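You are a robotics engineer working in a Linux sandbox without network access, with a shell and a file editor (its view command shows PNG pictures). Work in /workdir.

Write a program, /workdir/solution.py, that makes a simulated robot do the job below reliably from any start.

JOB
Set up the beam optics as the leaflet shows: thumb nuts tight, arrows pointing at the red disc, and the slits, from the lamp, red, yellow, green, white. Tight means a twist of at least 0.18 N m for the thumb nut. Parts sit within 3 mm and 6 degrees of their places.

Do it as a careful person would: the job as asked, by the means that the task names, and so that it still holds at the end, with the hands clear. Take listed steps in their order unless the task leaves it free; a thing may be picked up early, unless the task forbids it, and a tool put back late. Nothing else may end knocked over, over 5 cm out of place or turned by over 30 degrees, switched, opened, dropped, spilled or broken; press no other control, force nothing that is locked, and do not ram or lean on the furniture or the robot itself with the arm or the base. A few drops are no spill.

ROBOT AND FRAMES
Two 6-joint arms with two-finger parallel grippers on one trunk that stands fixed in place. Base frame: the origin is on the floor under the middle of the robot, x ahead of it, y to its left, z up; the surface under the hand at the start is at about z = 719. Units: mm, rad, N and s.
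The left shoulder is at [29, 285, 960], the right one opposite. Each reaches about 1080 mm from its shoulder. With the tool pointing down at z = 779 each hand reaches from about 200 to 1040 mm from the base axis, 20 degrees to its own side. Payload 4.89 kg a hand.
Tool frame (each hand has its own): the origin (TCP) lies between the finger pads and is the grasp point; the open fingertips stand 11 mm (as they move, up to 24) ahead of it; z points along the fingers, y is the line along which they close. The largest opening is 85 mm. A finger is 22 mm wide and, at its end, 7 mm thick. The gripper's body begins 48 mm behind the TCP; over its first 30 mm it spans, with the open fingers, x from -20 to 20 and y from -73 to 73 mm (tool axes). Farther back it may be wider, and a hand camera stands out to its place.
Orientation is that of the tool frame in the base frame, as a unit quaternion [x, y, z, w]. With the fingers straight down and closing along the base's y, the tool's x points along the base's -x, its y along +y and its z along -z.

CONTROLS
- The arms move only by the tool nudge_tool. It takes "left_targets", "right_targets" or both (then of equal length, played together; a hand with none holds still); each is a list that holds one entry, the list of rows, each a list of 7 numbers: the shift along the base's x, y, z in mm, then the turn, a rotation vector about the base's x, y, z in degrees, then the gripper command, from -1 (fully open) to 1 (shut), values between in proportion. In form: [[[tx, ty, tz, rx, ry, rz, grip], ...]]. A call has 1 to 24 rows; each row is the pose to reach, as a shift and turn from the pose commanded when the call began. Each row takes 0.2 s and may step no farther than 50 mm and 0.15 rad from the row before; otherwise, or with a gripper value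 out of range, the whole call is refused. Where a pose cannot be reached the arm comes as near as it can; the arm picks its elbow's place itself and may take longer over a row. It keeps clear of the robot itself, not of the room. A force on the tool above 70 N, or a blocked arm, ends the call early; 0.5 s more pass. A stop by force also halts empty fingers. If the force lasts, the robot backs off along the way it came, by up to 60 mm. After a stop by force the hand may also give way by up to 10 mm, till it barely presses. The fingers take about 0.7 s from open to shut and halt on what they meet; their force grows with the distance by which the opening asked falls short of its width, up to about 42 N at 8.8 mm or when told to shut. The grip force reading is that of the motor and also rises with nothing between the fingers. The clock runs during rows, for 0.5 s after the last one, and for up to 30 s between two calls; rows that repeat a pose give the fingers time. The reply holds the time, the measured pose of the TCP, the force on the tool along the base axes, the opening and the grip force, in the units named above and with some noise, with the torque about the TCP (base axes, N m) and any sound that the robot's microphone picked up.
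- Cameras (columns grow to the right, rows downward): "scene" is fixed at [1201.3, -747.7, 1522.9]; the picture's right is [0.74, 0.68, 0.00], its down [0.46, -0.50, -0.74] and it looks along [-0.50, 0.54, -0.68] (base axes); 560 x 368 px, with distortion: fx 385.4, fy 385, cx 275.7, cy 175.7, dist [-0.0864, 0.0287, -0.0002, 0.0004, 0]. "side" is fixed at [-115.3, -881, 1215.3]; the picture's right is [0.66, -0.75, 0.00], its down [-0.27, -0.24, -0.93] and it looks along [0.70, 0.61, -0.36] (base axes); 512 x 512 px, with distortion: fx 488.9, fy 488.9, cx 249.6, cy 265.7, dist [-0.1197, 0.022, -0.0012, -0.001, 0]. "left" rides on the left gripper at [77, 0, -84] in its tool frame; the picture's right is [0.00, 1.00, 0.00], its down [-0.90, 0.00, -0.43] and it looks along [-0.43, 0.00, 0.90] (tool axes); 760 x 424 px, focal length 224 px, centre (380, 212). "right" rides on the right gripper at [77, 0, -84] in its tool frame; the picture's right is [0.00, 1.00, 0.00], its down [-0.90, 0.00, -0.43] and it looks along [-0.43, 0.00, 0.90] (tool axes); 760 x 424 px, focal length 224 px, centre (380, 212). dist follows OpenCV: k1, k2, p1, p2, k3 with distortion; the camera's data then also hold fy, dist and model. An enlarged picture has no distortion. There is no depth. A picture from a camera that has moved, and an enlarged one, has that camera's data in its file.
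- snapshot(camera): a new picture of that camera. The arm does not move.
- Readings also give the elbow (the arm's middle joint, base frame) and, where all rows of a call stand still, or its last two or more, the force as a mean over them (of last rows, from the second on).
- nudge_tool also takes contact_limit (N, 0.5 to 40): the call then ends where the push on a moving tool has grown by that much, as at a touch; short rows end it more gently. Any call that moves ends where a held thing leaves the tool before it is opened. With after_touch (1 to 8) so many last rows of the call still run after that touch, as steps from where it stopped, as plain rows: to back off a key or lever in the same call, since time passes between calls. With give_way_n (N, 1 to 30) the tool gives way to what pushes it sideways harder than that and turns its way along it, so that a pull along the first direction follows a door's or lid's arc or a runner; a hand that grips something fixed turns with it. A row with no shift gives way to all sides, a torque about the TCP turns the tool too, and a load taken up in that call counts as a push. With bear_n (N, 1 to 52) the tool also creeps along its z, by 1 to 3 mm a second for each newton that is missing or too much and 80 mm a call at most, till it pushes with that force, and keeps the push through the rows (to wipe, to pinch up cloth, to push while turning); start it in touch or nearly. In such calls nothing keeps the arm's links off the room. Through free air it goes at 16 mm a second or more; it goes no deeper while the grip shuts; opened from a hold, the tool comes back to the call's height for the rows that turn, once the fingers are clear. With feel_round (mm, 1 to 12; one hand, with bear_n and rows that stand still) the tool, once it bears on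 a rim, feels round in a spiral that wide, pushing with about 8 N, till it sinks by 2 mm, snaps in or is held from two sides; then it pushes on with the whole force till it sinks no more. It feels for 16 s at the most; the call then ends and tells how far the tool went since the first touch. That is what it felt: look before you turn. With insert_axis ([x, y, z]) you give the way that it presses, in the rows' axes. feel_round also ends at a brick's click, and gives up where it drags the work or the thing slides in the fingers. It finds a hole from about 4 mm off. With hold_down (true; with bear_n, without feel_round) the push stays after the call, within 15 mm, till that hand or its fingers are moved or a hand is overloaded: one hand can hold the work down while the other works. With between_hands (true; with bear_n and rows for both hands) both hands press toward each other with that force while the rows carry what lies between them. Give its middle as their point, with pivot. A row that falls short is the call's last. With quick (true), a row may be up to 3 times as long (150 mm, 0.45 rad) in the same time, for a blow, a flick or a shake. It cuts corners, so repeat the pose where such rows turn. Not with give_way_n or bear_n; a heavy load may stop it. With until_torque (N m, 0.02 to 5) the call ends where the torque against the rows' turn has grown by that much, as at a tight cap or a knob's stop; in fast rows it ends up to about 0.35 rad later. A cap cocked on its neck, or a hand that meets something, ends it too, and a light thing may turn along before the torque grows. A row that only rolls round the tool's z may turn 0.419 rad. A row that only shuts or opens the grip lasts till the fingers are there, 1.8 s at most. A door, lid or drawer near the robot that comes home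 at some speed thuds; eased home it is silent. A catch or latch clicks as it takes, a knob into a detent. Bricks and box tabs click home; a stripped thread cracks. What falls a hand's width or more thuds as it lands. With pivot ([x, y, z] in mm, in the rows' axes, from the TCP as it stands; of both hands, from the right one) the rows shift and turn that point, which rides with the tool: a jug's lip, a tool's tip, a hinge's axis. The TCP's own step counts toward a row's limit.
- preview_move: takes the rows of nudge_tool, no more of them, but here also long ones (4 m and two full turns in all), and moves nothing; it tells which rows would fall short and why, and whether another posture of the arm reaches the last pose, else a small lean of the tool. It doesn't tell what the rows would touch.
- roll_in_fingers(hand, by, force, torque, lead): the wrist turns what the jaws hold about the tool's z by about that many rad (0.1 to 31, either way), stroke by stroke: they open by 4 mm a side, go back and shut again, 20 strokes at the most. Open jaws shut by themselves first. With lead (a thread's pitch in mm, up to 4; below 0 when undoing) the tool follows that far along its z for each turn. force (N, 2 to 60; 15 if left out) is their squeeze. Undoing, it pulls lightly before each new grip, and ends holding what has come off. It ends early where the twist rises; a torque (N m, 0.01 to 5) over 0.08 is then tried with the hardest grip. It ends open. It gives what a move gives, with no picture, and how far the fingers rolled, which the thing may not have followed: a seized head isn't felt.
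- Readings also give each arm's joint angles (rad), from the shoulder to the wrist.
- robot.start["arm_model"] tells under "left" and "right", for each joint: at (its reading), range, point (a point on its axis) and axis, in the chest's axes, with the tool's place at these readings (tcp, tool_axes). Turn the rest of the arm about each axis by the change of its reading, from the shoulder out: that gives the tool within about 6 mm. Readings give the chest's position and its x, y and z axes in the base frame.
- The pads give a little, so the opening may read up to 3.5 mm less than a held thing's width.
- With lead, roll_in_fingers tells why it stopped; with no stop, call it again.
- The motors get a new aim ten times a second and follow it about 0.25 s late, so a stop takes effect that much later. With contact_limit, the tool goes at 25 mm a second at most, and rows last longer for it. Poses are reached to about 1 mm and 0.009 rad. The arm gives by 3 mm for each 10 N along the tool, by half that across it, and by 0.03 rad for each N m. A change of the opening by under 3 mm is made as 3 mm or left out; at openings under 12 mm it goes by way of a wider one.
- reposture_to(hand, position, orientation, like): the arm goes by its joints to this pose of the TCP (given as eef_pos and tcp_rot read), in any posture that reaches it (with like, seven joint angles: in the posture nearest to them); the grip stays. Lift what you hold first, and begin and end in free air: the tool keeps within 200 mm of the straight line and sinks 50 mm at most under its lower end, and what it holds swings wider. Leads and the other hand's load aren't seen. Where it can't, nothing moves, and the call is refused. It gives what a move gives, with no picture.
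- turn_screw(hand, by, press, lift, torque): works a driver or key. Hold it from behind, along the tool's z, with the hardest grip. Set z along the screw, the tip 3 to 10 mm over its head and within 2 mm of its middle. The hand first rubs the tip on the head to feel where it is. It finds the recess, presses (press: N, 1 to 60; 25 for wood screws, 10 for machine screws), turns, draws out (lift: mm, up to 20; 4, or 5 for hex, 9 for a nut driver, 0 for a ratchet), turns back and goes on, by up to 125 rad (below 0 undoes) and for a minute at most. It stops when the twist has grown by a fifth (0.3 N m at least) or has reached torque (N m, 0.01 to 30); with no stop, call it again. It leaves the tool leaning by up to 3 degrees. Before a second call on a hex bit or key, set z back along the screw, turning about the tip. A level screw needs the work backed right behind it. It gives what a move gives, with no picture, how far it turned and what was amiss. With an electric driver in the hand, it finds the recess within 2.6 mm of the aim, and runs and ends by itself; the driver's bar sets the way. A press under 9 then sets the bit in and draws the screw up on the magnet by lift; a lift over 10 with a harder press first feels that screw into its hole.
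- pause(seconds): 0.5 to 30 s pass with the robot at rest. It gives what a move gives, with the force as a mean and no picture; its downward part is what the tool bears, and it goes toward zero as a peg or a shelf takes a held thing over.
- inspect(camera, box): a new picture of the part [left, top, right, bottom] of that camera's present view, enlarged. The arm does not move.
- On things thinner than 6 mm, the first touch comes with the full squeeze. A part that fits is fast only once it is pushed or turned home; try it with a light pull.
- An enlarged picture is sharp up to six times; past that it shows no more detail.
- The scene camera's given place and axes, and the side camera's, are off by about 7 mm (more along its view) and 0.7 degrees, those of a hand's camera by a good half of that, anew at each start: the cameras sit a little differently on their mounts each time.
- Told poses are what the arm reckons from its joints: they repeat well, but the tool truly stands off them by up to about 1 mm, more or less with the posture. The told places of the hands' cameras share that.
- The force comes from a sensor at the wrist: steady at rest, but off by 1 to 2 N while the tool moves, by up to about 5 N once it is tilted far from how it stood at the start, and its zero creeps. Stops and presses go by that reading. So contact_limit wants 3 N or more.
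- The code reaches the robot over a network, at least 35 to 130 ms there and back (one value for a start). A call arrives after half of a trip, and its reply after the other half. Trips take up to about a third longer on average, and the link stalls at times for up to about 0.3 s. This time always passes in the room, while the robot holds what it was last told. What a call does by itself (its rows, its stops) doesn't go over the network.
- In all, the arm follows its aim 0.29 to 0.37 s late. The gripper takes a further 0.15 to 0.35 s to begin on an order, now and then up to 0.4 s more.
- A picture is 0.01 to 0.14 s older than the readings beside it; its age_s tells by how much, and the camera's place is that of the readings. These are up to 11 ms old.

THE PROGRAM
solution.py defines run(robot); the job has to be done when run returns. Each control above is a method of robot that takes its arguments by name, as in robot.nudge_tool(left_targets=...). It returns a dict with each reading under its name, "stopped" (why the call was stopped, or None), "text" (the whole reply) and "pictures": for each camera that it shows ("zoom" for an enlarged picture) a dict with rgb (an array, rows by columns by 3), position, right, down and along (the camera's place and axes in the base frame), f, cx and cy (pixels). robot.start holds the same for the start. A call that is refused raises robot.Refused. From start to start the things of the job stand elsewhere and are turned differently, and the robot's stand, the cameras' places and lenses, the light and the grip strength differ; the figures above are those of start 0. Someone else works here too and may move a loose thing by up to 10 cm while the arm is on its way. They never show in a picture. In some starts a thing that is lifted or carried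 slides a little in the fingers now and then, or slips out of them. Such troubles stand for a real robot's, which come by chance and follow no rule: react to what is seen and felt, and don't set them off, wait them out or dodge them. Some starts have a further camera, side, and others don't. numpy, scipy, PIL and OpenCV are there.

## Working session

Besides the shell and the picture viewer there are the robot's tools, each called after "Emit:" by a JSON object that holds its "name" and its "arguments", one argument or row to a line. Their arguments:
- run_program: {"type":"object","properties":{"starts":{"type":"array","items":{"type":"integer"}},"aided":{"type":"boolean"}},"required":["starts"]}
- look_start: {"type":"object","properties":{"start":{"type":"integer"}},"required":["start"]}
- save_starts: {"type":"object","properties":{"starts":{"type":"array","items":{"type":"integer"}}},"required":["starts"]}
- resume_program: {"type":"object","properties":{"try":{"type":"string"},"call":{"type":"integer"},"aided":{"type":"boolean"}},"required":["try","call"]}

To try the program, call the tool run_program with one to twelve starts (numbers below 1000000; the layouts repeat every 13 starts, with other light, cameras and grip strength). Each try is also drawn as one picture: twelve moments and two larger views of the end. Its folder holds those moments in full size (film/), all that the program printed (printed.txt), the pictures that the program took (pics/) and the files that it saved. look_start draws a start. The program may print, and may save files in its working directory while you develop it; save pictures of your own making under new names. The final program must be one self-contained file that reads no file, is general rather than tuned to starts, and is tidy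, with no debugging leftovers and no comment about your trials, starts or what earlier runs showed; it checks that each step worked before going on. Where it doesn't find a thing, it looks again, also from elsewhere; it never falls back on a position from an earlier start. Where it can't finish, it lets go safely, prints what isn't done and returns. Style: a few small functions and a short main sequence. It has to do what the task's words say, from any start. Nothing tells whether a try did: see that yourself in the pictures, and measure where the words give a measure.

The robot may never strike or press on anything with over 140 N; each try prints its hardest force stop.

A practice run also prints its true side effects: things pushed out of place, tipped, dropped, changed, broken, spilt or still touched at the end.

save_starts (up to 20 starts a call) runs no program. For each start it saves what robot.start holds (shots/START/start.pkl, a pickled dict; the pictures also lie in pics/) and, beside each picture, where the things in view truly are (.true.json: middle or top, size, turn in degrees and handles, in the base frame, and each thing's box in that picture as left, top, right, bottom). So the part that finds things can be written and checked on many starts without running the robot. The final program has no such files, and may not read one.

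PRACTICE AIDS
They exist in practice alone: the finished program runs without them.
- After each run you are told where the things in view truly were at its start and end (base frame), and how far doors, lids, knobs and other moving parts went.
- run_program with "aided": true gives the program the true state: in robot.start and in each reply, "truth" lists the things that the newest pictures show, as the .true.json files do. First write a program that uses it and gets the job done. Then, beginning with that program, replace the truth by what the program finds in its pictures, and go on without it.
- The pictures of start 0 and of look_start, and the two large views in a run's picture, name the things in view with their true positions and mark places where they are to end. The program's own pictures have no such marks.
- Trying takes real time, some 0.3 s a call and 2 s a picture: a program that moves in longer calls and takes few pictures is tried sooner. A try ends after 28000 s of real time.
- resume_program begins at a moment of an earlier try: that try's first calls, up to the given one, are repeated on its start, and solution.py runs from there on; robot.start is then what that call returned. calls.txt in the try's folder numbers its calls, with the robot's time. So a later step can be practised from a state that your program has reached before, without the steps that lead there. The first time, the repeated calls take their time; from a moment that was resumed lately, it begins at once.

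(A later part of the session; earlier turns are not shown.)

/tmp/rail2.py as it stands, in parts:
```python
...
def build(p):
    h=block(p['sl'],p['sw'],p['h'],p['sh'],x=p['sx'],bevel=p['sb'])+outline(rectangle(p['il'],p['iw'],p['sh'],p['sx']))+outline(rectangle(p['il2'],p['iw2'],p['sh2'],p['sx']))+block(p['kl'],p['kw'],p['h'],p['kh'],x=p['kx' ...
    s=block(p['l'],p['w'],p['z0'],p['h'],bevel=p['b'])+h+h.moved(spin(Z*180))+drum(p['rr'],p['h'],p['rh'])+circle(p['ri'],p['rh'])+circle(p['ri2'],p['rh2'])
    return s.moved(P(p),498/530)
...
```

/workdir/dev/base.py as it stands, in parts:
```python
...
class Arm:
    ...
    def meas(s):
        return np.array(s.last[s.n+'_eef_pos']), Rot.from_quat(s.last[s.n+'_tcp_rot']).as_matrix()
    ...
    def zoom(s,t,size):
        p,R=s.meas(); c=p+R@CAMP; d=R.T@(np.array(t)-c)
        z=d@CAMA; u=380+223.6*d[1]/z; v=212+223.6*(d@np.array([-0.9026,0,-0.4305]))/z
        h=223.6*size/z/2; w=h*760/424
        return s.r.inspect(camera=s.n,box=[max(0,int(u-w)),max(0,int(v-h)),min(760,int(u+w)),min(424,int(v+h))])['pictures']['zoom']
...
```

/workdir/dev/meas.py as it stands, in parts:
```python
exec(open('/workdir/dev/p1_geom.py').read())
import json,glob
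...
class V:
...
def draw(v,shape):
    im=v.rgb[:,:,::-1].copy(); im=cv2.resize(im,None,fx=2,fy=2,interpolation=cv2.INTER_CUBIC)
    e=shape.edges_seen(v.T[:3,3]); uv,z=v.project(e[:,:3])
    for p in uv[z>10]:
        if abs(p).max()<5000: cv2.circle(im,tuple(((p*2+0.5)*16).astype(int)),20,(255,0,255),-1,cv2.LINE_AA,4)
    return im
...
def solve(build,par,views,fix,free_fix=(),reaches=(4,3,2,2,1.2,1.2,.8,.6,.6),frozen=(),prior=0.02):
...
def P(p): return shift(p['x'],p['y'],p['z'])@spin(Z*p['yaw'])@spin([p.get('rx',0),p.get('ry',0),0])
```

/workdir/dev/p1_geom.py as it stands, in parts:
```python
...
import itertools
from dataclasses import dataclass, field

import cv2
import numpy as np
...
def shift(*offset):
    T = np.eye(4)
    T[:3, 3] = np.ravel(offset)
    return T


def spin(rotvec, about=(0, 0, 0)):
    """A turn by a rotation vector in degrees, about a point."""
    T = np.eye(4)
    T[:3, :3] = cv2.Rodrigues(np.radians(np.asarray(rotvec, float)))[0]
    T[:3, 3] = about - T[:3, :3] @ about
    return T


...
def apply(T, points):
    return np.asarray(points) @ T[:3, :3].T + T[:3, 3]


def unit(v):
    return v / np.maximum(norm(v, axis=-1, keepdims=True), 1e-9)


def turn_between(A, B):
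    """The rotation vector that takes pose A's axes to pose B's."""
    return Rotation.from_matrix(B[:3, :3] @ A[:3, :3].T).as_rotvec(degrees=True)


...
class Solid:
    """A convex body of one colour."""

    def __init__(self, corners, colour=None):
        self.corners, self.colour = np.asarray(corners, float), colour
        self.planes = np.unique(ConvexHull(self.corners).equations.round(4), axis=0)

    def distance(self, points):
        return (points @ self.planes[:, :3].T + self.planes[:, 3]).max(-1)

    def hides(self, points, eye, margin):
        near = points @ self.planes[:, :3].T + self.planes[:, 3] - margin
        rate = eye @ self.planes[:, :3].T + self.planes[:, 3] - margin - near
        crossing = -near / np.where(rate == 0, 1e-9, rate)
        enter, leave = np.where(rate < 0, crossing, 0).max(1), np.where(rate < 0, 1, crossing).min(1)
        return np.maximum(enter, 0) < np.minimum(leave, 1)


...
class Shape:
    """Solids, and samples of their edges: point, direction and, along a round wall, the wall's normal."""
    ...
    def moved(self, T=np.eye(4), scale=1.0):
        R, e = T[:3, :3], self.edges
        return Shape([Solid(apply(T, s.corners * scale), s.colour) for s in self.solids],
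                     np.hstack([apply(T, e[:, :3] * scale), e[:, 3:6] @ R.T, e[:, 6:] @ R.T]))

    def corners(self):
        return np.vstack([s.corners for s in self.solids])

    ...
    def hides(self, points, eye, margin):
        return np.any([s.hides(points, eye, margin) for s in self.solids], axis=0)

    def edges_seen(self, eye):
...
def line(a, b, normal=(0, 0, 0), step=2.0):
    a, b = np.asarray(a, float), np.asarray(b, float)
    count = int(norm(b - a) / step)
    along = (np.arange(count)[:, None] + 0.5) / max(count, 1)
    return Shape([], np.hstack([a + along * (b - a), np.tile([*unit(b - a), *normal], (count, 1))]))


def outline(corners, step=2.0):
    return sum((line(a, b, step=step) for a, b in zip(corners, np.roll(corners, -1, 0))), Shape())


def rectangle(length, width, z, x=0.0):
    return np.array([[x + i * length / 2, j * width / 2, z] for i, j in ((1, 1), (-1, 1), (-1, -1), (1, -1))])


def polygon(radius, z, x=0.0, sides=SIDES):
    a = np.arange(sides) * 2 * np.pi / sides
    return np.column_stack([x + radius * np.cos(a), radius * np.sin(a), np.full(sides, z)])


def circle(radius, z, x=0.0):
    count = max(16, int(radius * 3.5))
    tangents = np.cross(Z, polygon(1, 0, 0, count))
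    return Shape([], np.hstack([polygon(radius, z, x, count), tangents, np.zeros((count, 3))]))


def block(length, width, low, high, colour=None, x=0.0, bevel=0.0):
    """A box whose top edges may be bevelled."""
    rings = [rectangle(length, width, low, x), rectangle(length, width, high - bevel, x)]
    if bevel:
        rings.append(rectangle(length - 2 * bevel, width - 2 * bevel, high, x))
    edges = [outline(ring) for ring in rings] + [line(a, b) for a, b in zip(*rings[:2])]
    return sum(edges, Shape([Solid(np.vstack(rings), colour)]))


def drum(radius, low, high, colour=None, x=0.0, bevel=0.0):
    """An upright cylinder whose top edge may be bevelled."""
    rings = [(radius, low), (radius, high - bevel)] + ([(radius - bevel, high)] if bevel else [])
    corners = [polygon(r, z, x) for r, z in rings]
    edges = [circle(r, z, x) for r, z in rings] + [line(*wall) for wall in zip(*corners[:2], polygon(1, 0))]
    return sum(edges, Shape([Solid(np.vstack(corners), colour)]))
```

```bash
cd /workdir; cat > /tmp/parts.py <<'E'
exec(open('/workdir/dev/meas.py').read())
import pickle
fs=sorted(glob.glob('/workdir/data/parts0/*zoom.png'))[9:]
vs=[V(f,'right' if i<12 else 'left') for i,f in enumerate(fs)]
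fix=pickle.load(open('/tmp/fix0.pkl','rb')); fix['left']=np.eye(4)
S=498/530; pz=('x','y','z','yaw','rx','ry')
def go(build,par,views,frozen=(),ff=()):
    b=lambda p:build(p).moved(P(p),S)
    solve(b,par,views,fix,ff,reaches=(6,4,3,2),frozen=[k for k in par if k not in pz[:4] or k in frozen])
    sh=solve(b,par,views,fix,ff,reaches=(2,1.5,1.2,1,.8,.6,.5),frozen=frozen,prior=.1)
    print(); return np.hstack([draw(v,sh)[:,260:1260] for v in views[:2]])
def housing(p):
    s=block(p['bl'],p['w'],0,p['h'],x=-67.5+p['bl']/2)+block(p['l'],p['w'],0,p['th'],x=-67.5+p['l']/2)+circle(p['hr'],p['th'],p['hx'])
    s+=outline(rectangle(p['pl'],p['pw'],p['h']-.1,p['px']))+outline(rectangle(p['sl'],p['sw'],p['h']-.1,p['s1']))+outline(rectangle(p['sl'],p['sw'],p['h']-.1,p['s2']))
    return s
hp=dict(bl=80.1,w=44.1,h=48.1,l=135,th=8.1,hr=3.5,hx=52,pl=23,pw=33,px=-51,sl=4.5,sw=31,s1=-23,s2=3)
o=[]
o+=[go(housing,dict(x=623,y=-19,z=719.3,yaw=90,**hp),vs[10:12])]
go(housing,dict(x=427,y=-337,z=719.3,yaw=-68,**hp),vs[0:2])
def card(p):
    return block(p['t'],p['w'],p['hz'],p['l'],bevel=.5)+block(p['bt'],p['bw'],0,p['hz'])+outline(np.array([[p['bt']/2,j*p['sw']/2,p['sz']+i*p['sh']/2] for i,j in((1,1),(1,-1),(-1,-1),(-1,1))]))
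cp=dict(t=12.1,w=30.1,hz=32.1,l=54.1,bt=3.5,bw=30.1,sw=14.1,sz=12,sh=3.5)
lie=lambda p:card(p).moved(shift(-27,0,6)@spin(Z*180)@spin(Y*-90))
o+=[go(lie,dict(x=699,y=-335,z=719.3,yaw=-106,rx=0,ry=0,**cp),vs[4:6],frozen=['t'])]
go(lie,dict(x=614,y=-651,z=719.3,yaw=-33,rx=0,ry=0,**{**cp,'sh':.5}),vs[8:10],frozen=['t'])
def table(p): return drum(p['r'],p['z0'],25)+circle(p['ri'],25)+circle(p['ri2'],24.9)+drum(8,0,p['z0'])
o+=[go(table,dict(x=702,y=-262,z=719.3,yaw=0,r=29,z0=10,ri=27,ri2=25.5),vs[6:8],frozen=['yaw'])]
def lamp(p):
    a=[(p['a0'],0),(p['a1'],p['aw']),(p['a1'],p['as']),(p['a2'],p['as']),(p['a2'],-p['as']),(p['a1'],-p['as']),(p['a1'],-p['aw'])]
    return block(p['l'],p['w'],0,p['h'],bevel=p['b'])+outline(np.array([[*q,p['h']] for q in a]))
lp={'l':40.1,'w':44.1,'h':62.1,'b':1.5,'a0':15,'a1':1,'aw':9,'as':3,'a2':-15}
o+=[go(lamp,dict(x=581,y=-162,z=719.3,yaw=-63,**lp),vs[2:4])]
# left
fix['left']=np.eye(4)
def multi(p):
    return (block(20,30,0,50).moved(shift(703,3,719.3)@spin(Z*162),S)+lamp(lp).moved(shift(819,387,719.3)@spin(Z*-131),S)+drum(25,0,12).moved(shift(918,342,719.3),S)+drum(13,6,22).moved(shift(781,227,719.3),S)+block(50,30,0,20).moved(shift(750,350,719.3)@spin(Z*22),S)).moved(shift(p['x'],0,0))
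solve(multi,{'x':0},vs[12:],fix,['left'],reaches=(8,6,5,4,3,2,2,1.5))
def nut(p): return drum(p['r'],p['z0'],22,bevel=p['b'])+drum(p['r0'],0,p['z0'])+circle(p['ri'],22)
o+=[go(nut,dict(x=781,y=227,z=719.3,yaw=0,r=13,z0=6,b=.5,r0=9,ri=3.5),vs[20:22],frozen=['yaw'])]
def disc(p): return drum(p['r'],0,p['h'])+circle(p['ri'],p['h'])
go(disc,dict(x=918,y=342,z=719.3,yaw=0,r=25,h=12.1,ri=12.5),vs[18:20],frozen=['yaw'])
def coll(p): return (block(p['t'],p['w'],0,p['l'],bevel=p['b'])+outline(np.array([[p['t']/2,j*p['sw']/2,p['sz']+i*p['sh']/2] for i,j in((1,1),(1,-1),(-1,-1),(-1,1))]))).moved(shift(-25,0,10)@spin(Z*180)@spin(Y*-90))
o+=[go(coll,dict(x=750,y=350,z=719.3,yaw=22,t=20.1,w=30.1,l=50.1,b=.8,sw=20.1,sz=12,sh=18.1),vs[12:14])]
cv2.imwrite('/tmp/m1.png',cv2.resize(np.hstack([np.vstack(o[:3]),np.vstack(o[3:])]),None,fx=.5,fy=.5,interpolation=cv2.INTER_AREA))
E
python3 /tmp/parts.py | awk '/^n /{c++} {print}' | grep -v "^$" | cut -c1-300
```

```text
n 826 med 0.284 per view [0.31 0.25]
{'x': 623.01, 'y': -18.65, 'z': 720.18, 'yaw': 89.79, 'bl': 80.1, 'w': 44.1, 'h': 48.1, 'l': 135.0, 'th': 8.1, 'hr': 3.5, 'hx': 52.0, 'pl': 23.0, 'pw': 33.0, 'px': -51.0, 'sl': 4.5, 'sw': 31.0, 's1': -23.0, 's2': 3.0}
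n 775 med 0.055 per view [0.09 0.04]
{'x': 622.96, 'y': -18.74, 'z': 720.4, 'yaw': 89.92, 'bl': 79.94, 'w': 43.98, 'h': 47.01, 'l': 134.87, 'th': 8.63, 'hr': 3.4, 'hx': 51.89, 'pl': 21.4, 'pw': 30.77, 'px': -51.52, 'sl': 3.63, 'sw': 31.05, 's1': -23.53, 's2': 2.58}
n 824 med 0.204 per view [0.13 0.25]
{'x': 426.75, 'y': -335.58, 'z': 719.56, 'yaw': -67.95, 'bl': 80.1, 'w': 44.1, 'h': 48.1, 'l': 135.0, 'th': 8.1, 'hr': 3.5, 'hx': 52.0, 'pl': 23.0, 'pw': 33.0, 'px': -51.0, 'sl': 4.5, 'sw': 31.0, 's1': -23.0, 's2': 3.0}
n 779 med 0.049 per view [0.08 0.03]
{'x': 426.76, 'y': -335.72, 'z': 719.79, 'yaw': -68.13, 'bl': 80.15, 'w': 44.08, 'h': 47.19, 'l': 134.76, 'th': 8.93, 'hr': 3.53, 'hx': 51.48, 'pl': 23.91, 'pw': 31.4, 'px': -51.2, 'sl': 3.37, 'sw': 30.62, 's1': -23.55, 's2': 2.29}
n 348 med 0.193 per view [0.19 0.17]
{'x': 699.12, 'y': -333.87, 'z': 719.23, 'yaw': -105.96, 'rx': 0.0, 'ry': 0.0, 't': 12.1, 'w': 30.1, 'hz': 32.1, 'l': 54.1, 'bt': 3.5, 'bw': 30.1, 'sw': 14.1, 'sz': 12.0, 'sh': 3.5}
n 311 med 0.053 per view [0.04 0.08]
{'x': 698.9, 'y': -334.02, 'z': 719.39, 'yaw': -105.91, 'rx': -0.55, 'ry': 1.01, 't': 12.1, 'w': 29.66, 'hz': 31.78, 'l': 53.76, 'bt': 3.12, 'bw': 30.22, 'sw': 13.78, 'sz': 13.15, 'sh': 3.79}
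n 354 med 0.249 per view [0.19 0.27]
{'x': 613.64, 'y': -650.12, 'z': 719.32, 'yaw': -32.74, 'rx': 0.0, 'ry': 0.0, 't': 12.1, 'w': 30.1, 'hz': 32.1, 'l': 54.1, 'bt': 3.5, 'bw': 30.1, 'sw': 14.1, 'sz': 12.0, 'sh': 0.5}
n 340 med 0.041 per view [0.04 0.04]
{'x': 614.15, 'y': -650.45, 'z': 719.65, 'yaw': -32.84, 'rx': 0.08, 'ry': 0.33, 't': 12.1, 'w': 29.67, 'hz': 31.27, 'l': 53.0, 'bt': 3.5, 'bw': 30.35, 'sw': 14.1, 'sz': 12.87, 'sh': -0.0}
n 630 med 0.395 per view [0.37 0.41]
{'x': 702.68, 'y': -261.31, 'z': 719.71, 'yaw': 0.0, 'r': 29.0, 'z0': 10.0, 'ri': 27.0, 'ri2': 25.5}
n 622 med 0.081 per view [0.06 0.12]
{'x': 702.54, 'y': -260.82, 'z': 719.19, 'yaw': 0.0, 'r': 28.66, 'z0': 10.83, 'ri': 26.36, 'ri2': 26.37}
n 534 med 0.122 per view [0.34 0.11]
{'x': 580.88, 'y': -161.61, 'z': 719.39, 'yaw': -63.43, 'l': 40.1, 'w': 44.1, 'h': 62.1, 'b': 1.5, 'a0': 15.0, 'a1': 1.0, 'aw': 9.0, 'as': 3.0, 'a2': -15.0}
n 504 med 0.041 per view [0.05 0.03]
{'x': 580.88, 'y': -161.6, 'z': 719.91, 'yaw': -63.42, 'l': 40.01, 'w': 44.07, 'h': 61.36, 'b': 1.5, 'a0': 15.95, 'a1': 1.6, 'aw': 9.21, 'as': 3.1, 'a2': -14.48}
n 1722 med 0.243 per view [0.6  0.37 0.42 0.24 0.23 0.2  0.33 0.2  0.3  0.27]
{'x': 0.45}
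left [0.47 0.01 0.22] [ 0.59 -0.84 -1.93]
n 315 med 0.188 per view [0.19 0.19]
{'x': 780.82, 'y': 226.83, 'z': 719.82, 'yaw': 0.0, 'r': 13.0, 'z0': 6.0, 'b': 0.5, 'r0': 9.0, 'ri': 3.5}
n 322 med 0.1 per view [0.13 0.08]
{'x': 780.7, 'y': 226.79, 'z': 719.75, 'yaw': 0.0, 'r': 12.97, 'z0': 6.34, 'b': 0.26, 'r0': 8.64, 'ri': 3.49}
n 373 med 0.158 per view [0.11 0.19]
{'x': 918.68, 'y': 342.31, 'z': 718.84, 'yaw': 0.0, 'r': 25.0, 'h': 12.1, 'ri': 12.5}
n 366 med 0.103 per view [0.07 0.17]
{'x': 918.59, 'y': 342.31, 'z': 718.85, 'yaw': 0.0, 'r': 24.83, 'h': 12.14, 'ri': 12.48}
n 329 med 0.122 per view [0.14 0.12]
{'x': 750.69, 'y': 351.19, 'z': 718.62, 'yaw': 31.03, 't': 20.1, 'w': 30.1, 'l': 50.1, 'b': 0.8, 'sw': 20.1, 'sz': 12.0, 'sh': 18.1}
n 341 med 0.033 per view [0.03 0.04]
{'x': 750.84, 'y': 351.23, 'z': 718.46, 'yaw': 31.06, 't': 20.37, 'w': 30.29, 'l': 49.1, 'b': 0.03, 'sw': 20.08, 'sz': 12.91, 'sh': 18.05}
```

View /tmp/m1.png

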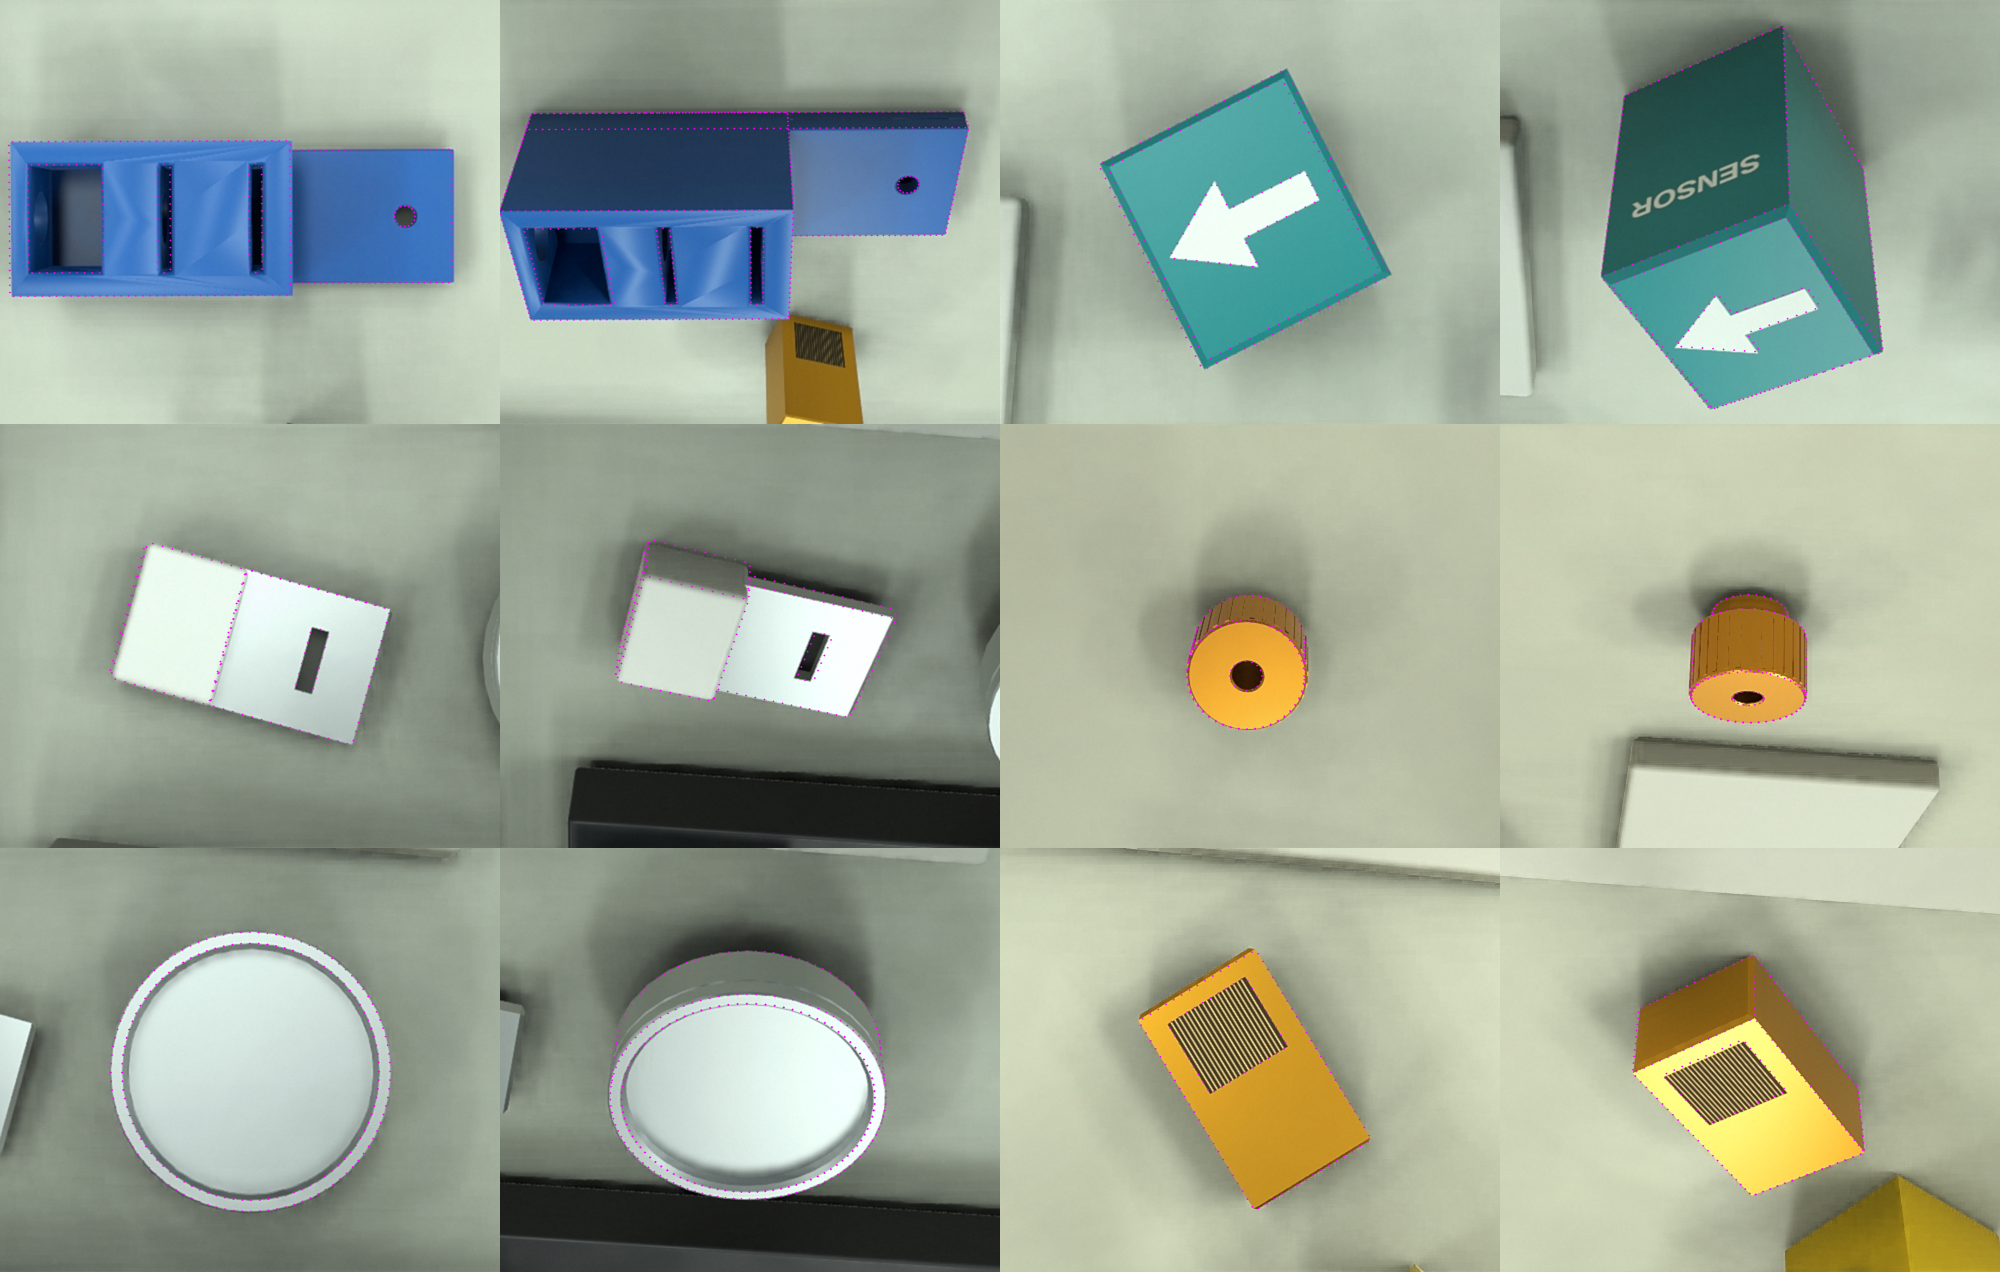

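```bash
cd /workdir
python3 - <<'E'
s=open('/workdir/dev/p1_geom.py').read()
s=s.replace('''    def __init__(self, corners, colour=None):
        self.corners, self.colour = np.asarray(corners, float), colour
        self.planes = np.unique(ConvexHull(self.corners).equations.round(4), axis=0)
''','''    def __init__(self, corners, planes=None):
        self.corners = np.asarray(corners, float)
        self.planes = np.unique(ConvexHull(corners).equations.round(4), axis=0) if planes is None else planes

    def moved(self, T, scale):
        normals = self.planes[:, :3] @ T[:3, :3].T
        planes = np.column_stack([normals, self.planes[:, 3] * scale - normals @ T[:3, 3]])
        return Solid(apply(T, self.corners * scale), planes)
''').replace('"""A convex body of one colour."""','"""A convex body."""')
s=s.replace("[Solid(apply(T, s.corners * scale), s.colour) for s in self.solids]","[s.moved(T, scale) for s in self.solids]")
s=s.replace("high, colour=None, x=0.0","high, x=0.0").replace("Solid(np.vstack(rings), colour)","Solid(np.vstack(rings))").replace("Solid(np.vstack(corners), colour)","Solid(np.vstack(corners))")
s=s.replace("from dataclasses import dataclass, field\n","from dataclasses import dataclass, field\nfrom functools import cached_property, lru_cache\n")
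s=s.replace('''        return np.any([s.hides(points, eye, margin) for s in self.solids], axis=0)
''','''        hidden = np.zeros(len(points), bool)
        for solid in self.solids:
            hidden |= solid.hides(points, eye, margin)
        return hidden
''')
s+='''

def on_face(drawing, x, z):
    """Stands a flat drawing up on the face at x, with its middle at height z."""
    return drawing.moved(shift(x, 0, z) @ spin(90 * Y))


def both_ends(shape):
    return shape + shape.moved(spin(180 * Z))


# ---------------------------------------------------------------- the kit, drawn at scale 1

RAIL_HEIGHT, KEY_X, STUD_X, STUD_TOP, SOCKET_X = 21.5, 124, 72, 25.5, 235
HOLE_X, POCKET_X, SLOT_X, TAB, HOUSING_TOP = 51.5, -51.5, (-23.5, 2.5), 9.5, 48


def rail_shape():
    """The origin is the middle of the top face; x runs from the lamp to the sensor, y toward the leaflet."""
    plate = Shape(block(530, 72, -RAIL_HEIGHT, 0).solids) + outline(rectangle(529.6, 71.6, 0), 4)
    socket = block(49.2, 53.4, 0, 13, SOCKET_X, 1) + outline(rectangle(43, 47.1, 13, SOCKET_X))
    end = socket + block(128, 12, 0, 4, KEY_X, 1) + drum(2.95, 4, STUD_TOP, STUD_X, 0.6)
    return plate + both_ends(end) + drum(16, 0, 11.4) + circle(8.7, 11.4)


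def housing_shape():
    side = np.array([(-67.5, 22, 0), (67.5, 22, 0), (67.5, 22, TAB), (12.5, 22, TAB), (12.5, 22, HOUSING_TOP),
                     (-67.5, 22, HOUSING_TOP)])
    edges = [outline(side), outline(side - 44 * Y), circle(3.4, TAB, HOLE_X)]
    edges += [line(corner, corner - 44 * Y) for corner in side]
    edges += [outline(rectangle(22, 31, HOUSING_TOP, POCKET_X), 4)]
    edges += [outline(rectangle(4, 31, HOUSING_TOP, x), 4) for x in SLOT_X]
    return sum(edges, Shape((block(80, 44, 0, HOUSING_TOP, -27.5) + block(135, 44, 0, TAB)).solids))


def nut_shape():
    return drum(13, 6, 22, bevel=0.4) + drum(8.5, 0, 6) + circle(3.5, 22) + circle(3.5, 0)


def collimator_shape():
    return block(20, 30, 0, 50, bevel=0.6) + both_ends(on_face(outline(rectangle(18, 20, 0)), 10, 13))


def card_shape(slit):
    """The head comes first: it is the solid that has the card's colour."""
    return block(12, 30, 32, 54) + block(3, 30, 0, 32) + both_ends(on_face(outline(rectangle(slit, 14, 0)), 1.5, 13))


def lamp_shape():
    half = [(1.6, 9.2), (1.6, 3.1), (-14.5, 3.1)]
    arrow = [(x, y, 62) for x, y in [(16, 0)] + half + [(x, -y) for x, y in half[::-1]]]
    return block(40, 44, 0, 62, bevel=1.5) + outline(arrow) + on_face(circle(9, 0) + circle(6.5, 0), 21, 34)


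def table_shape():
    return drum(29, 11, 25) + drum(7.5, 0, 11) + circle(26.4, 25)


def disc_shape():
    return drum(25, 0, 12) + circle(12.5, 12)


def fingertip(opening):
    """How far the fingertips stand ahead of the TCP: they swing on parallel links."""
    return np.sqrt(57.15 ** 2 - (opening / 2 - 5.2) ** 2) - 32.6


@lru_cache(None)
def hand_shape(opening):
    """Pads, finger backs, linkage, body, camera and wrist in the tool frame, each with eight corners."""
    def box(xs, ys, zs):
        return Solid(list(itertools.product(xs, ys, zs)))
    half, tip = opening / 2, fingertip(opening)
    finger = [box((-11, 11), (half, half + 7), (tip - 38, tip)), box((-8, 8), (half + 7, half + 13), (tip - 42, tip - 6))]
    links = Solid([(i * x, j * y, z) for i in (-1, 1) for j in (-1, 1)
                   for x, y, z in ((23, 60 + 0.3 * half, tip - 96), (15, half + 30, tip - 42))])
    body = [box((-56, 40), (-42, 42), (-130, -73)), box((40, 100), (-16, 16), (-130, -81)),
            box((-42, 42), (-42, 42), (-300, -130))]
    return both_ends(Shape(finger)) + Shape([links] + body)
'''
open('/workdir/dev/p1_geom.py','w').write(s)
E
cat > dev/p3_arm.py <<'E'


# ---------------------------------------------------------------- arms

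class Link:
    """The robot and its newest readings."""

    def __init__(self, robot):
        self.robot, self.state = robot, dict(robot.start)

    def __call__(self, control, **arguments):
        reply = getattr(self.robot, control)(**arguments)
        self.state.update(reply)
        return reply


class Arm:
    def __init__(self, link, name):
        self.link, self.name = link, name
        model = link.state["arm_model"][name]
        point, across = np.array(model["point"]), np.array(model["axis"][1])
        self.base = point[0] + link.state["chest position"]
        self.offset = (point[6] - point[0]) @ across
        self.upper, self.fore = (norm(np.cross(point[b] - point[a], across)) for a, b in ((1, 3), (3, 4)))
        self.wrist = abs((point[6] - point[5]) @ model["axis"][5])
        self.hand = abs((model["tcp"] - point[5]) @ model["axis"][6])
        self.camera = inv(self.pose()) @ camera_pose(link.state["pictures"][name])
        self.mount = np.eye(4)
        self.asked = 85.0

    def read(self, reading):
        return self.link.state[f"{self.name}_{reading}"]

    def pose(self):
        return shift(self.read("eef_pos")) @ spin(Rotation.from_quat(self.read("tcp_rot")).as_rotvec(degrees=True))

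    def wrist_of(self, T):
        """For tool poses: the wrist's place, the arm's forward direction, and the tool's x at zero roll."""
        z = T[..., :3, 2]
        centre = T[..., :3, 3] - self.hand * z - self.base
        radius = np.maximum(norm(centre[..., :2], axis=-1), 150)
        heading = np.arctan2(centre[..., 1], centre[..., 0]) - np.arcsin(self.offset / radius)
        forward = np.stack([np.cos(heading), np.sin(heading), 0 * heading], -1)
        back = unit(np.cross(np.cross(Z, forward), z))
        return centre + self.wrist * back, forward, back

    def roll(self, T):
        back = self.wrist_of(T)[2]
        return np.degrees(np.arctan2(-(T[..., :3, 1] * back).sum(-1), (T[..., :3, 0] * back).sum(-1)))

    def slack(self, T):
        """How far tool poses are from the arm being stretched out, and from its being folded up."""
        wrist, forward, _ = self.wrist_of(T)
        return self.upper + self.fore - 6 - norm(np.cross(wrist, np.cross(Z, forward)), axis=-1), \
            (wrist * forward).sum(-1) - 215

    def reaches(self, T):
        return (np.minimum(*self.slack(T)) > 0) & (abs(self.roll(T)) < 166)

    def limbs(self, T):
        """Points along the middle of the wrist and the forearm."""
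        wrist, forward, back = self.wrist_of(T)
        across = np.cross(Z, forward)
        end = wrist - self.offset * across
        span = np.minimum(norm(end, axis=-1, keepdims=True), self.upper + self.fore - 1)
        along = (span ** 2 + self.upper ** 2 - self.fore ** 2) / (2 * span)
        elbow = along * unit(end) + np.sqrt(np.maximum(self.upper ** 2 - along ** 2, 0)) * np.cross(unit(end), across)
        points = [wrist - 50 * back, wrist, (wrist + end) / 2] + [end + k * (elbow - end) for k in (0, 0.15, 0.3, 0.5)]
        return self.base + np.stack(points, -2)

    def route(self, start, goal, corners):
        """Dense poses through some corners; the tool turns between the first and the last of them."""
        stops = np.array([start[:3, 3], *corners, goal[:3, 3]])
        legs = norm(np.diff(stops[1:-1], axis=0), axis=1) + 1
        share = np.concatenate([[0, 0], np.cumsum(legs) / legs.sum(), [1]])
        at, index = np.linspace(0, len(stops) - 1, 120 * (len(stops) - 1) + 1), np.arange(len(stops))
        k = np.interp(at, index, share)[:, None]
        T = np.tile(np.eye(4), (len(at), 1, 1))
        T[:, :3, 3] = np.column_stack([np.interp(at, index, column) for column in stops.T])
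        T[:, :3, 2] = unit((1 - k) * start[:3, 2] + k * goal[:3, 2])
        stretched, folded = (np.minimum(s - min(s[0], s[-1], 0), 0) for s in self.slack(T))
        T[:, :3, 3] += (1.1 * stretched - folded)[:, None] * self.wrist_of(T)[1]
        roll, back = np.radians((1 - k) * self.roll(start) + k * self.roll(goal)), self.wrist_of(T)[2]
        T[:, :3, 0] = np.cos(roll) * back + np.sin(roll) * np.cross(T[:, :3, 2], back)
        T[:, :3, 1] = np.cross(T[:, :3, 2], T[:, :3, 0])
        return T

    def play(self, rows, **options):
        """Moves through poses, one per row. Returns why it was stopped, or None."""
        for first in range(0, len(rows), 24):
            now = self.pose()
            targets = [[*(T[:3, 3] - now[:3, 3]), *turn_between(now, T), 1 - self.asked / 42.5]
                       for T in rows[first:first + 24]]
            reply = self.link("nudge_tool", **{f"{self.name}_targets": [np.round(targets, 3).tolist()]}, **options)
            if reply["stopped"]:
                return reply["stopped"]
        return None

    def follow(self, route, step=42.0):
        """Plays a dense route in rows of even effort."""
        turns = Rotation.from_matrix(route[1:, :3, :3] @ route[:-1, :3, :3].transpose(0, 2, 1)).magnitude()
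        effort = np.cumsum(np.maximum(norm(np.diff(route[:, :3, 3], axis=0), axis=1) / step, turns / 0.1))
        marks = np.linspace(0, effort[-1], int(effort[-1]) + 2)[1:-1]
        return self.play([*route[1 + np.searchsorted(effort, marks)], route[-1]])

    def move(self, goal, step=25.0, turn=7.0, **options):
        """Goes straight to a pose nearby, by so many mm and degrees a row."""
        now = self.pose()
        way, rotvec = goal[:3, 3] - now[:3, 3], turn_between(now, goal)
        count = int(max(norm(way) / step, norm(rotvec) / turn)) + 1
        shares = np.arange(1, count + 1) / count
        return self.play([shift(k * way) @ spin(k * rotvec, now[:3, 3]) @ now for k in shares], **options)

    def grip(self, opening):
        self.asked = float(np.clip(opening, 0, 85))
        self.play([self.pose()] * 3)
        return self.read("opening")

    def picture(self, points=None):
        """A view from the hand's camera, enlarged to some points if there are any."""
        if points is None:
            return View(self.link("snapshot", camera=self.name)["pictures"][self.name], self)
        whole = self.link.robot.start["pictures"][self.name]
        size = np.array(whole["rgb"].shape[1::-1])
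        local = apply(inv(self.pose() @ self.camera @ self.mount), points)
        pixels = np.clip(local[:, :2] / np.maximum(local[:, 2:], 10) * whole["f"] + (whole["cx"], whole["cy"]), 0, size)
        half = size / 2 * np.clip((np.ptp(pixels, axis=0) / size).max(), 1 / 6, 1)
        middle = np.clip((pixels.min(0) + pixels.max(0)) / 2, half, size - half)
        box = np.round([*(middle - half), *(middle + half)]).astype(int).tolist()
        return View(self.link("inspect", camera=self.name, box=box)["pictures"]["zoom"], self)

    def aimed(self, eye, target, roll=0.0, above=12.0):
        """The tool pose that has the camera at eye, with the target some degrees above the picture's middle."""
        along = unit(target - eye)
        outward = apply(spin(roll * Z), unit((target - self.base) * (1, 1, 0)))
        right = unit(np.cross(outward, along))
        T = shift(eye)
        T[:3, :3] = np.column_stack([right, np.cross(along, right), along])
        return T @ spin(-above * X) @ inv(self.camera)
E
cat > dev/p2_vision.py <<'E'


# ---------------------------------------------------------------- pictures

HUES = {"red": (325, 375), "orange": (0, 34), "yellow": (24, 68), "green": (85, 152), "teal": (150, 198),
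        "blue": (200, 255)}


def camera_pose(picture):
    axes = np.column_stack([picture["right"], picture["down"], picture["along"]])
    return shift(picture["position"]) @ spin(Rotation.from_matrix(axes).as_rotvec(degrees=True))


class View:
    """A picture from a hand's camera, with that hand as something that may be in the way."""

    def __init__(self, picture, arm):
        self.arm, self.told, self.tool = arm, camera_pose(picture), arm.pose()
        self.f, self.centre = picture["f"], np.array([picture["cx"], picture["cy"]]) - 0.5
        self.image = cv2.GaussianBlur(np.float32(picture["rgb"]), (0, 0), 0.8)
        self.size = np.array(self.image.shape[1::-1])
        self.opening = round(arm.read("opening"))
        self.rgb=picture['rgb']
E
cat > /tmp/main.py <<'E'

import pickle,time
def run(robot):
    link=Link(robot); arms=[Arm(link,'left'),Arm(link,'right')]
    print(arms[0].__dict__)
    tr={t['name']:t for t in robot.start['truth']}
    r=tr['optics rail']; rail=shift(*r['centre'][:2],r['foot_top_z'][0]+21)@spin(Z*r['yaw']); tz=r['foot_top_z'][0]
    rec=[]; truth={}
    def go(a,T):
        now=a.pose(); z=max(now[2,3],T[2,3])
        st=a.follow(a.route(now,T,[[*now[:2,3],z],[*T[:2,3],z]]))
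        e=a.pose()[:3,3]-T[:3,3]
        if st or norm(e)>1.5: print('ERR',a.name,st,e,T[:3,3],link.state['text'][-400:])
    def shot(a,tag,pts=None):
        v=a.picture(pts); rec.append((tag,a.name,list(link.state['pictures'].values())[0],a.pose()))
        for t in link.state.get('truth',[]): truth[(t['name'],tuple(t['centre']))]=t
    def look(a,t,eye,size,tag,roll=0):
        for k in range(12):
            T=a.aimed(eye+20*k*unit((a.base-eye)*(1,1,0)),t,roll)
            if a.reaches(T): break
            T=a.aimed(eye-20*k*unit((a.base-eye)*(1,1,0)),t,roll)
            if a.reaches(T): break
        else: print('noreach',t); return
        go(a,T); shot(a,tag,t+polygon(size,0))
    park=lambda a:go(a,shift(420,1.45*a.base[1],1060)@spin(180*Y))
    for a in arms:
        go(a,shift(600,0.55*a.base[1],1080)@spin(165*Y)); shot(a,'over')
    for a,sg in zip(arms,(-1,1)):
        park(arms[0] if a is arms[1] else arms[1])
        for (u,du,dv,h,roll) in [(150,0,-200,230,0),(150,0,-60,300,0),(150,140,-110,260,70),(150,-140,-110,260,-70),(60,0,-150,330,0)]:
            t=apply(rail,[sg*u,0,0]); look(a,t,apply(rail,[sg*u+du,dv,h]),130,'cal',roll)
        for i,u in enumerate((100,300,500)):
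            for v in ((-340,-200,-60)+((80,) if u>200 else ()))[::(1 if i%2 else -1)]:
                t=apply(rail,[sg*u+40,v,-21]); look(a,t,t+[-30,0,400],150,'survey')
    r=robot.preview_move(right_targets=[[[0,0,-50,0,0,0,-1],[600,0,0,0,0,0,-1]]]); print({k:v for k,v in r.items() if k not in('truth',)})
    pickle.dump((rec,list(truth.values())),open('survey.pkl','wb'))
    print([t for t in truth.values() if t['name'] in('leaflet','optics rail')])
E
cat dev/p1_geom.py dev/p2_vision.py dev/p3_arm.py /tmp/main.py > solution.py
```

```text
(no output)
```

Emit:
{"name": "run_program", "arguments": {
  "starts": [5],
  "aided": true
}}

```text
start 5: the program ran to its end; ended at 86 s after 73 calls; force stops 0; side effects: none; picture: runs/006_start5/film.png
truly, at the start (base frame, mm): optics rail middle [907.0, 79.0, 743.0], turned -85.0 degrees; blue slit housing middle [759.0, 536.0, 743.0], turned 167.0 degrees; collimator block middle [979.0, 311.0, 744.0], turned -57.0 degrees; orange slit housing middle [521.0, -208.0, 743.0], turned 66.0 degrees; collimator block middle [668.0, -361.0, 744.0], turned 33.0 degrees; green slit card middle [1016.0, -362.0, 726.0], turned -122.0 degrees; red slit card middle [968.0, -470.0, 726.0], turned 33.0 degrees; white slit card middle [776.0, -363.0, 726.0], turned -146.0 degrees; yellow slit card middle [920.0, -501.0, 726.0], turned 94.0 degrees; setting lamp middle [737.0, 385.0, 755.0], turned -17.0 degrees; light sensor middle [880.0, -235.0, 767.0], turned -137.0 degrees; sample table middle [1109.0, -342.0, 732.0], turned 132.0 degrees; test disc middle [986.0, 451.0, 735.0], turned 174.0 degrees; thumb nut middle [684.0, 226.0, 741.0], turned -176.0 degrees; thumb nut middle [799.0, -102.0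, 731.0], turned -168.0 degrees; parts board middle [680.0, 317.0, 725.0], turned -77.0 degrees
truly, at the end (base frame, mm): optics rail middle [907.0, 79.0, 743.0], turned -85.0 degrees; blue slit housing middle [759.0, 536.0, 743.0], turned 167.0 degrees; collimator block middle [979.0, 311.0, 744.0], turned -57.0 degrees; orange slit housing middle [521.0, -208.0, 743.0], turned 66.0 degrees; collimator block middle [668.0, -361.0, 744.0], turned 33.0 degrees; green slit card middle [1016.0, -362.0, 726.0], turned -122.0 degrees; red slit card middle [968.0, -470.0, 726.0], turned 33.0 degrees; white slit card middle [776.0, -363.0, 726.0], turned -146.0 degrees; yellow slit card middle [920.0, -501.0, 726.0], turned 94.0 degrees; setting lamp middle [737.0, 385.0, 755.0], turned -17.0 degrees; light sensor middle [880.0, -235.0, 767.0], turned -137.0 degrees; sample table middle [1109.0, -342.0, 732.0], turned 132.0 degrees; test disc middle [986.0, 451.0, 735.0], turned 174.0 degrees; thumb nut middle [684.0, 226.0, 741.0], turned -176.0 degrees; thumb nut middle [799.0, -102.0, 731.0], turned -168.0 degrees; purple slit card middle [807.0, -462.0, 752.0], turned 4.0 degrees
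{'link': <<run_path>.Link object at 0x7f41445b9a90>, 'name': 'left', 'base': array([ 60. , 419.9, 960.1]), 'offset': np.float64(-134.13142), 'upper': np.float64(425.00735696546246), 'fore': np.float64(392.0903857047219), 'wrist': np.float64(100.00234999999994), 'hand': np.float64(242.10853999999998), 'camera': array([[ 3.93848358e-04, -9.02920512e-01, -4.29807392e-01,
         7.77996766e+01],
       [ 9.99997608e-01, -5.69108718e-04,  2.11189330e-03,
        -3.23399353e-01],
       [-2.15147891e-03, -4.29807196e-01,  9.02918128e-01,
        -8.38996766e+01],
       [ 0.00000000e+00,  0.00000000e+00,  0.00000000e+00,
         1.00000000e+00]]), 'mount': array([[1., 0., 0., 0.],
       [0., 1., 0., 0.],
       [0., 0., 1., 0.],
       [0., 0., 0., 1.]]), 'asked': 85.0}
ERR right None [-0.11267344 -0.15907877 -1.66126159] [ 646.11267344 -495.74092123 1024.96126159] t_contact_force: [0.4, 0.3, -0.4]
right_moment: [-0.04, 0.1, 0.01]
right_opening: 85.1
right_grip_force: 0.0
right_joint angles: [-0.347, 0.321, 0.0, 1.468, 1.63, 1.595, -0.223]
right_elbow: [187.9, -459.1, 1362.9]
right joints allow a turn about the tool's z of: [3.142, -2.793]
chest position: [-0.1, -0.2, 960.1]
chest axes: [[1.0, -0.0001, 0.0001], [0.0001, 1.0, 0.0001], [-0.0001, -0.0001, 1.0]]
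{'stopped': None, 'text': 'right hand would fall short: row 2 (row 2: joint 3 at its end (1 is at the shoulder); short by 357.0 mm and 0.0 rad; no clear posture reaches the last pose from here)', 'right hand would fall short': 'row 2 (row 2: joint 3 at its end (1 is at the shoulder); short by 357.0 mm and 0.0 rad; no clear posture reaches the last pose from here)', 'pictures': {}}
[{'name': 'optics rail', 'centre': [907.0, 79.0, 743.0], 'size': [522.0, 71.0, 46.0], 'yaw': -85.0, 'tilt': 0, 'foot_top_z': [720.0, 766.0]}, {'name': 'leaflet', 'centre': [1067.0, 66.0, 850.0], 'size': [412.0, 189.0, 260.0], 'yaw': -86.0, 'tilt': 0, 'foot_top_z': [720.0, 980.0]}]
```

```bash
cd /workdir; sed -i '/print(arms\[0\]/d; /preview_move/d; /print(\[t for/d' /tmp/main.py; sed -i "s/norm(e)>1.5/norm(e)>3/" /tmp/main.py; cp /tmp/main.py dev/main_survey.py; cat dev/p1_geom.py dev/p2_vision.py dev/p3_arm.py /tmp/main.py > solution.py; ls -la runs/006_start5
```

```text
total 33576
drwxr-xr-x 4 agent agent     4096 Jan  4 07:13 .
drwxr-xr-x 6 agent agent     4096 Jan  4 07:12 ..
-rw-r--r-- 1 agent agent     1419 Jan  1  1970 calls.txt
drwxr-xr-x 2 agent agent     4096 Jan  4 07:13 film
-rw-r--r-- 1 agent agent  1443926 Jan  1  1970 film.png
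drwxr-xr-x 2 agent agent     4096 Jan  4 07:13 pics
-rw-r--r-- 1 agent agent     1944 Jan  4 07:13 printed.txt
-rw-r--r-- 1 agent agent    19771 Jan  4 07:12 solution.py
-rw-r--r-- 1 agent agent 32889812 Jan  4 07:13 survey.pkl
```

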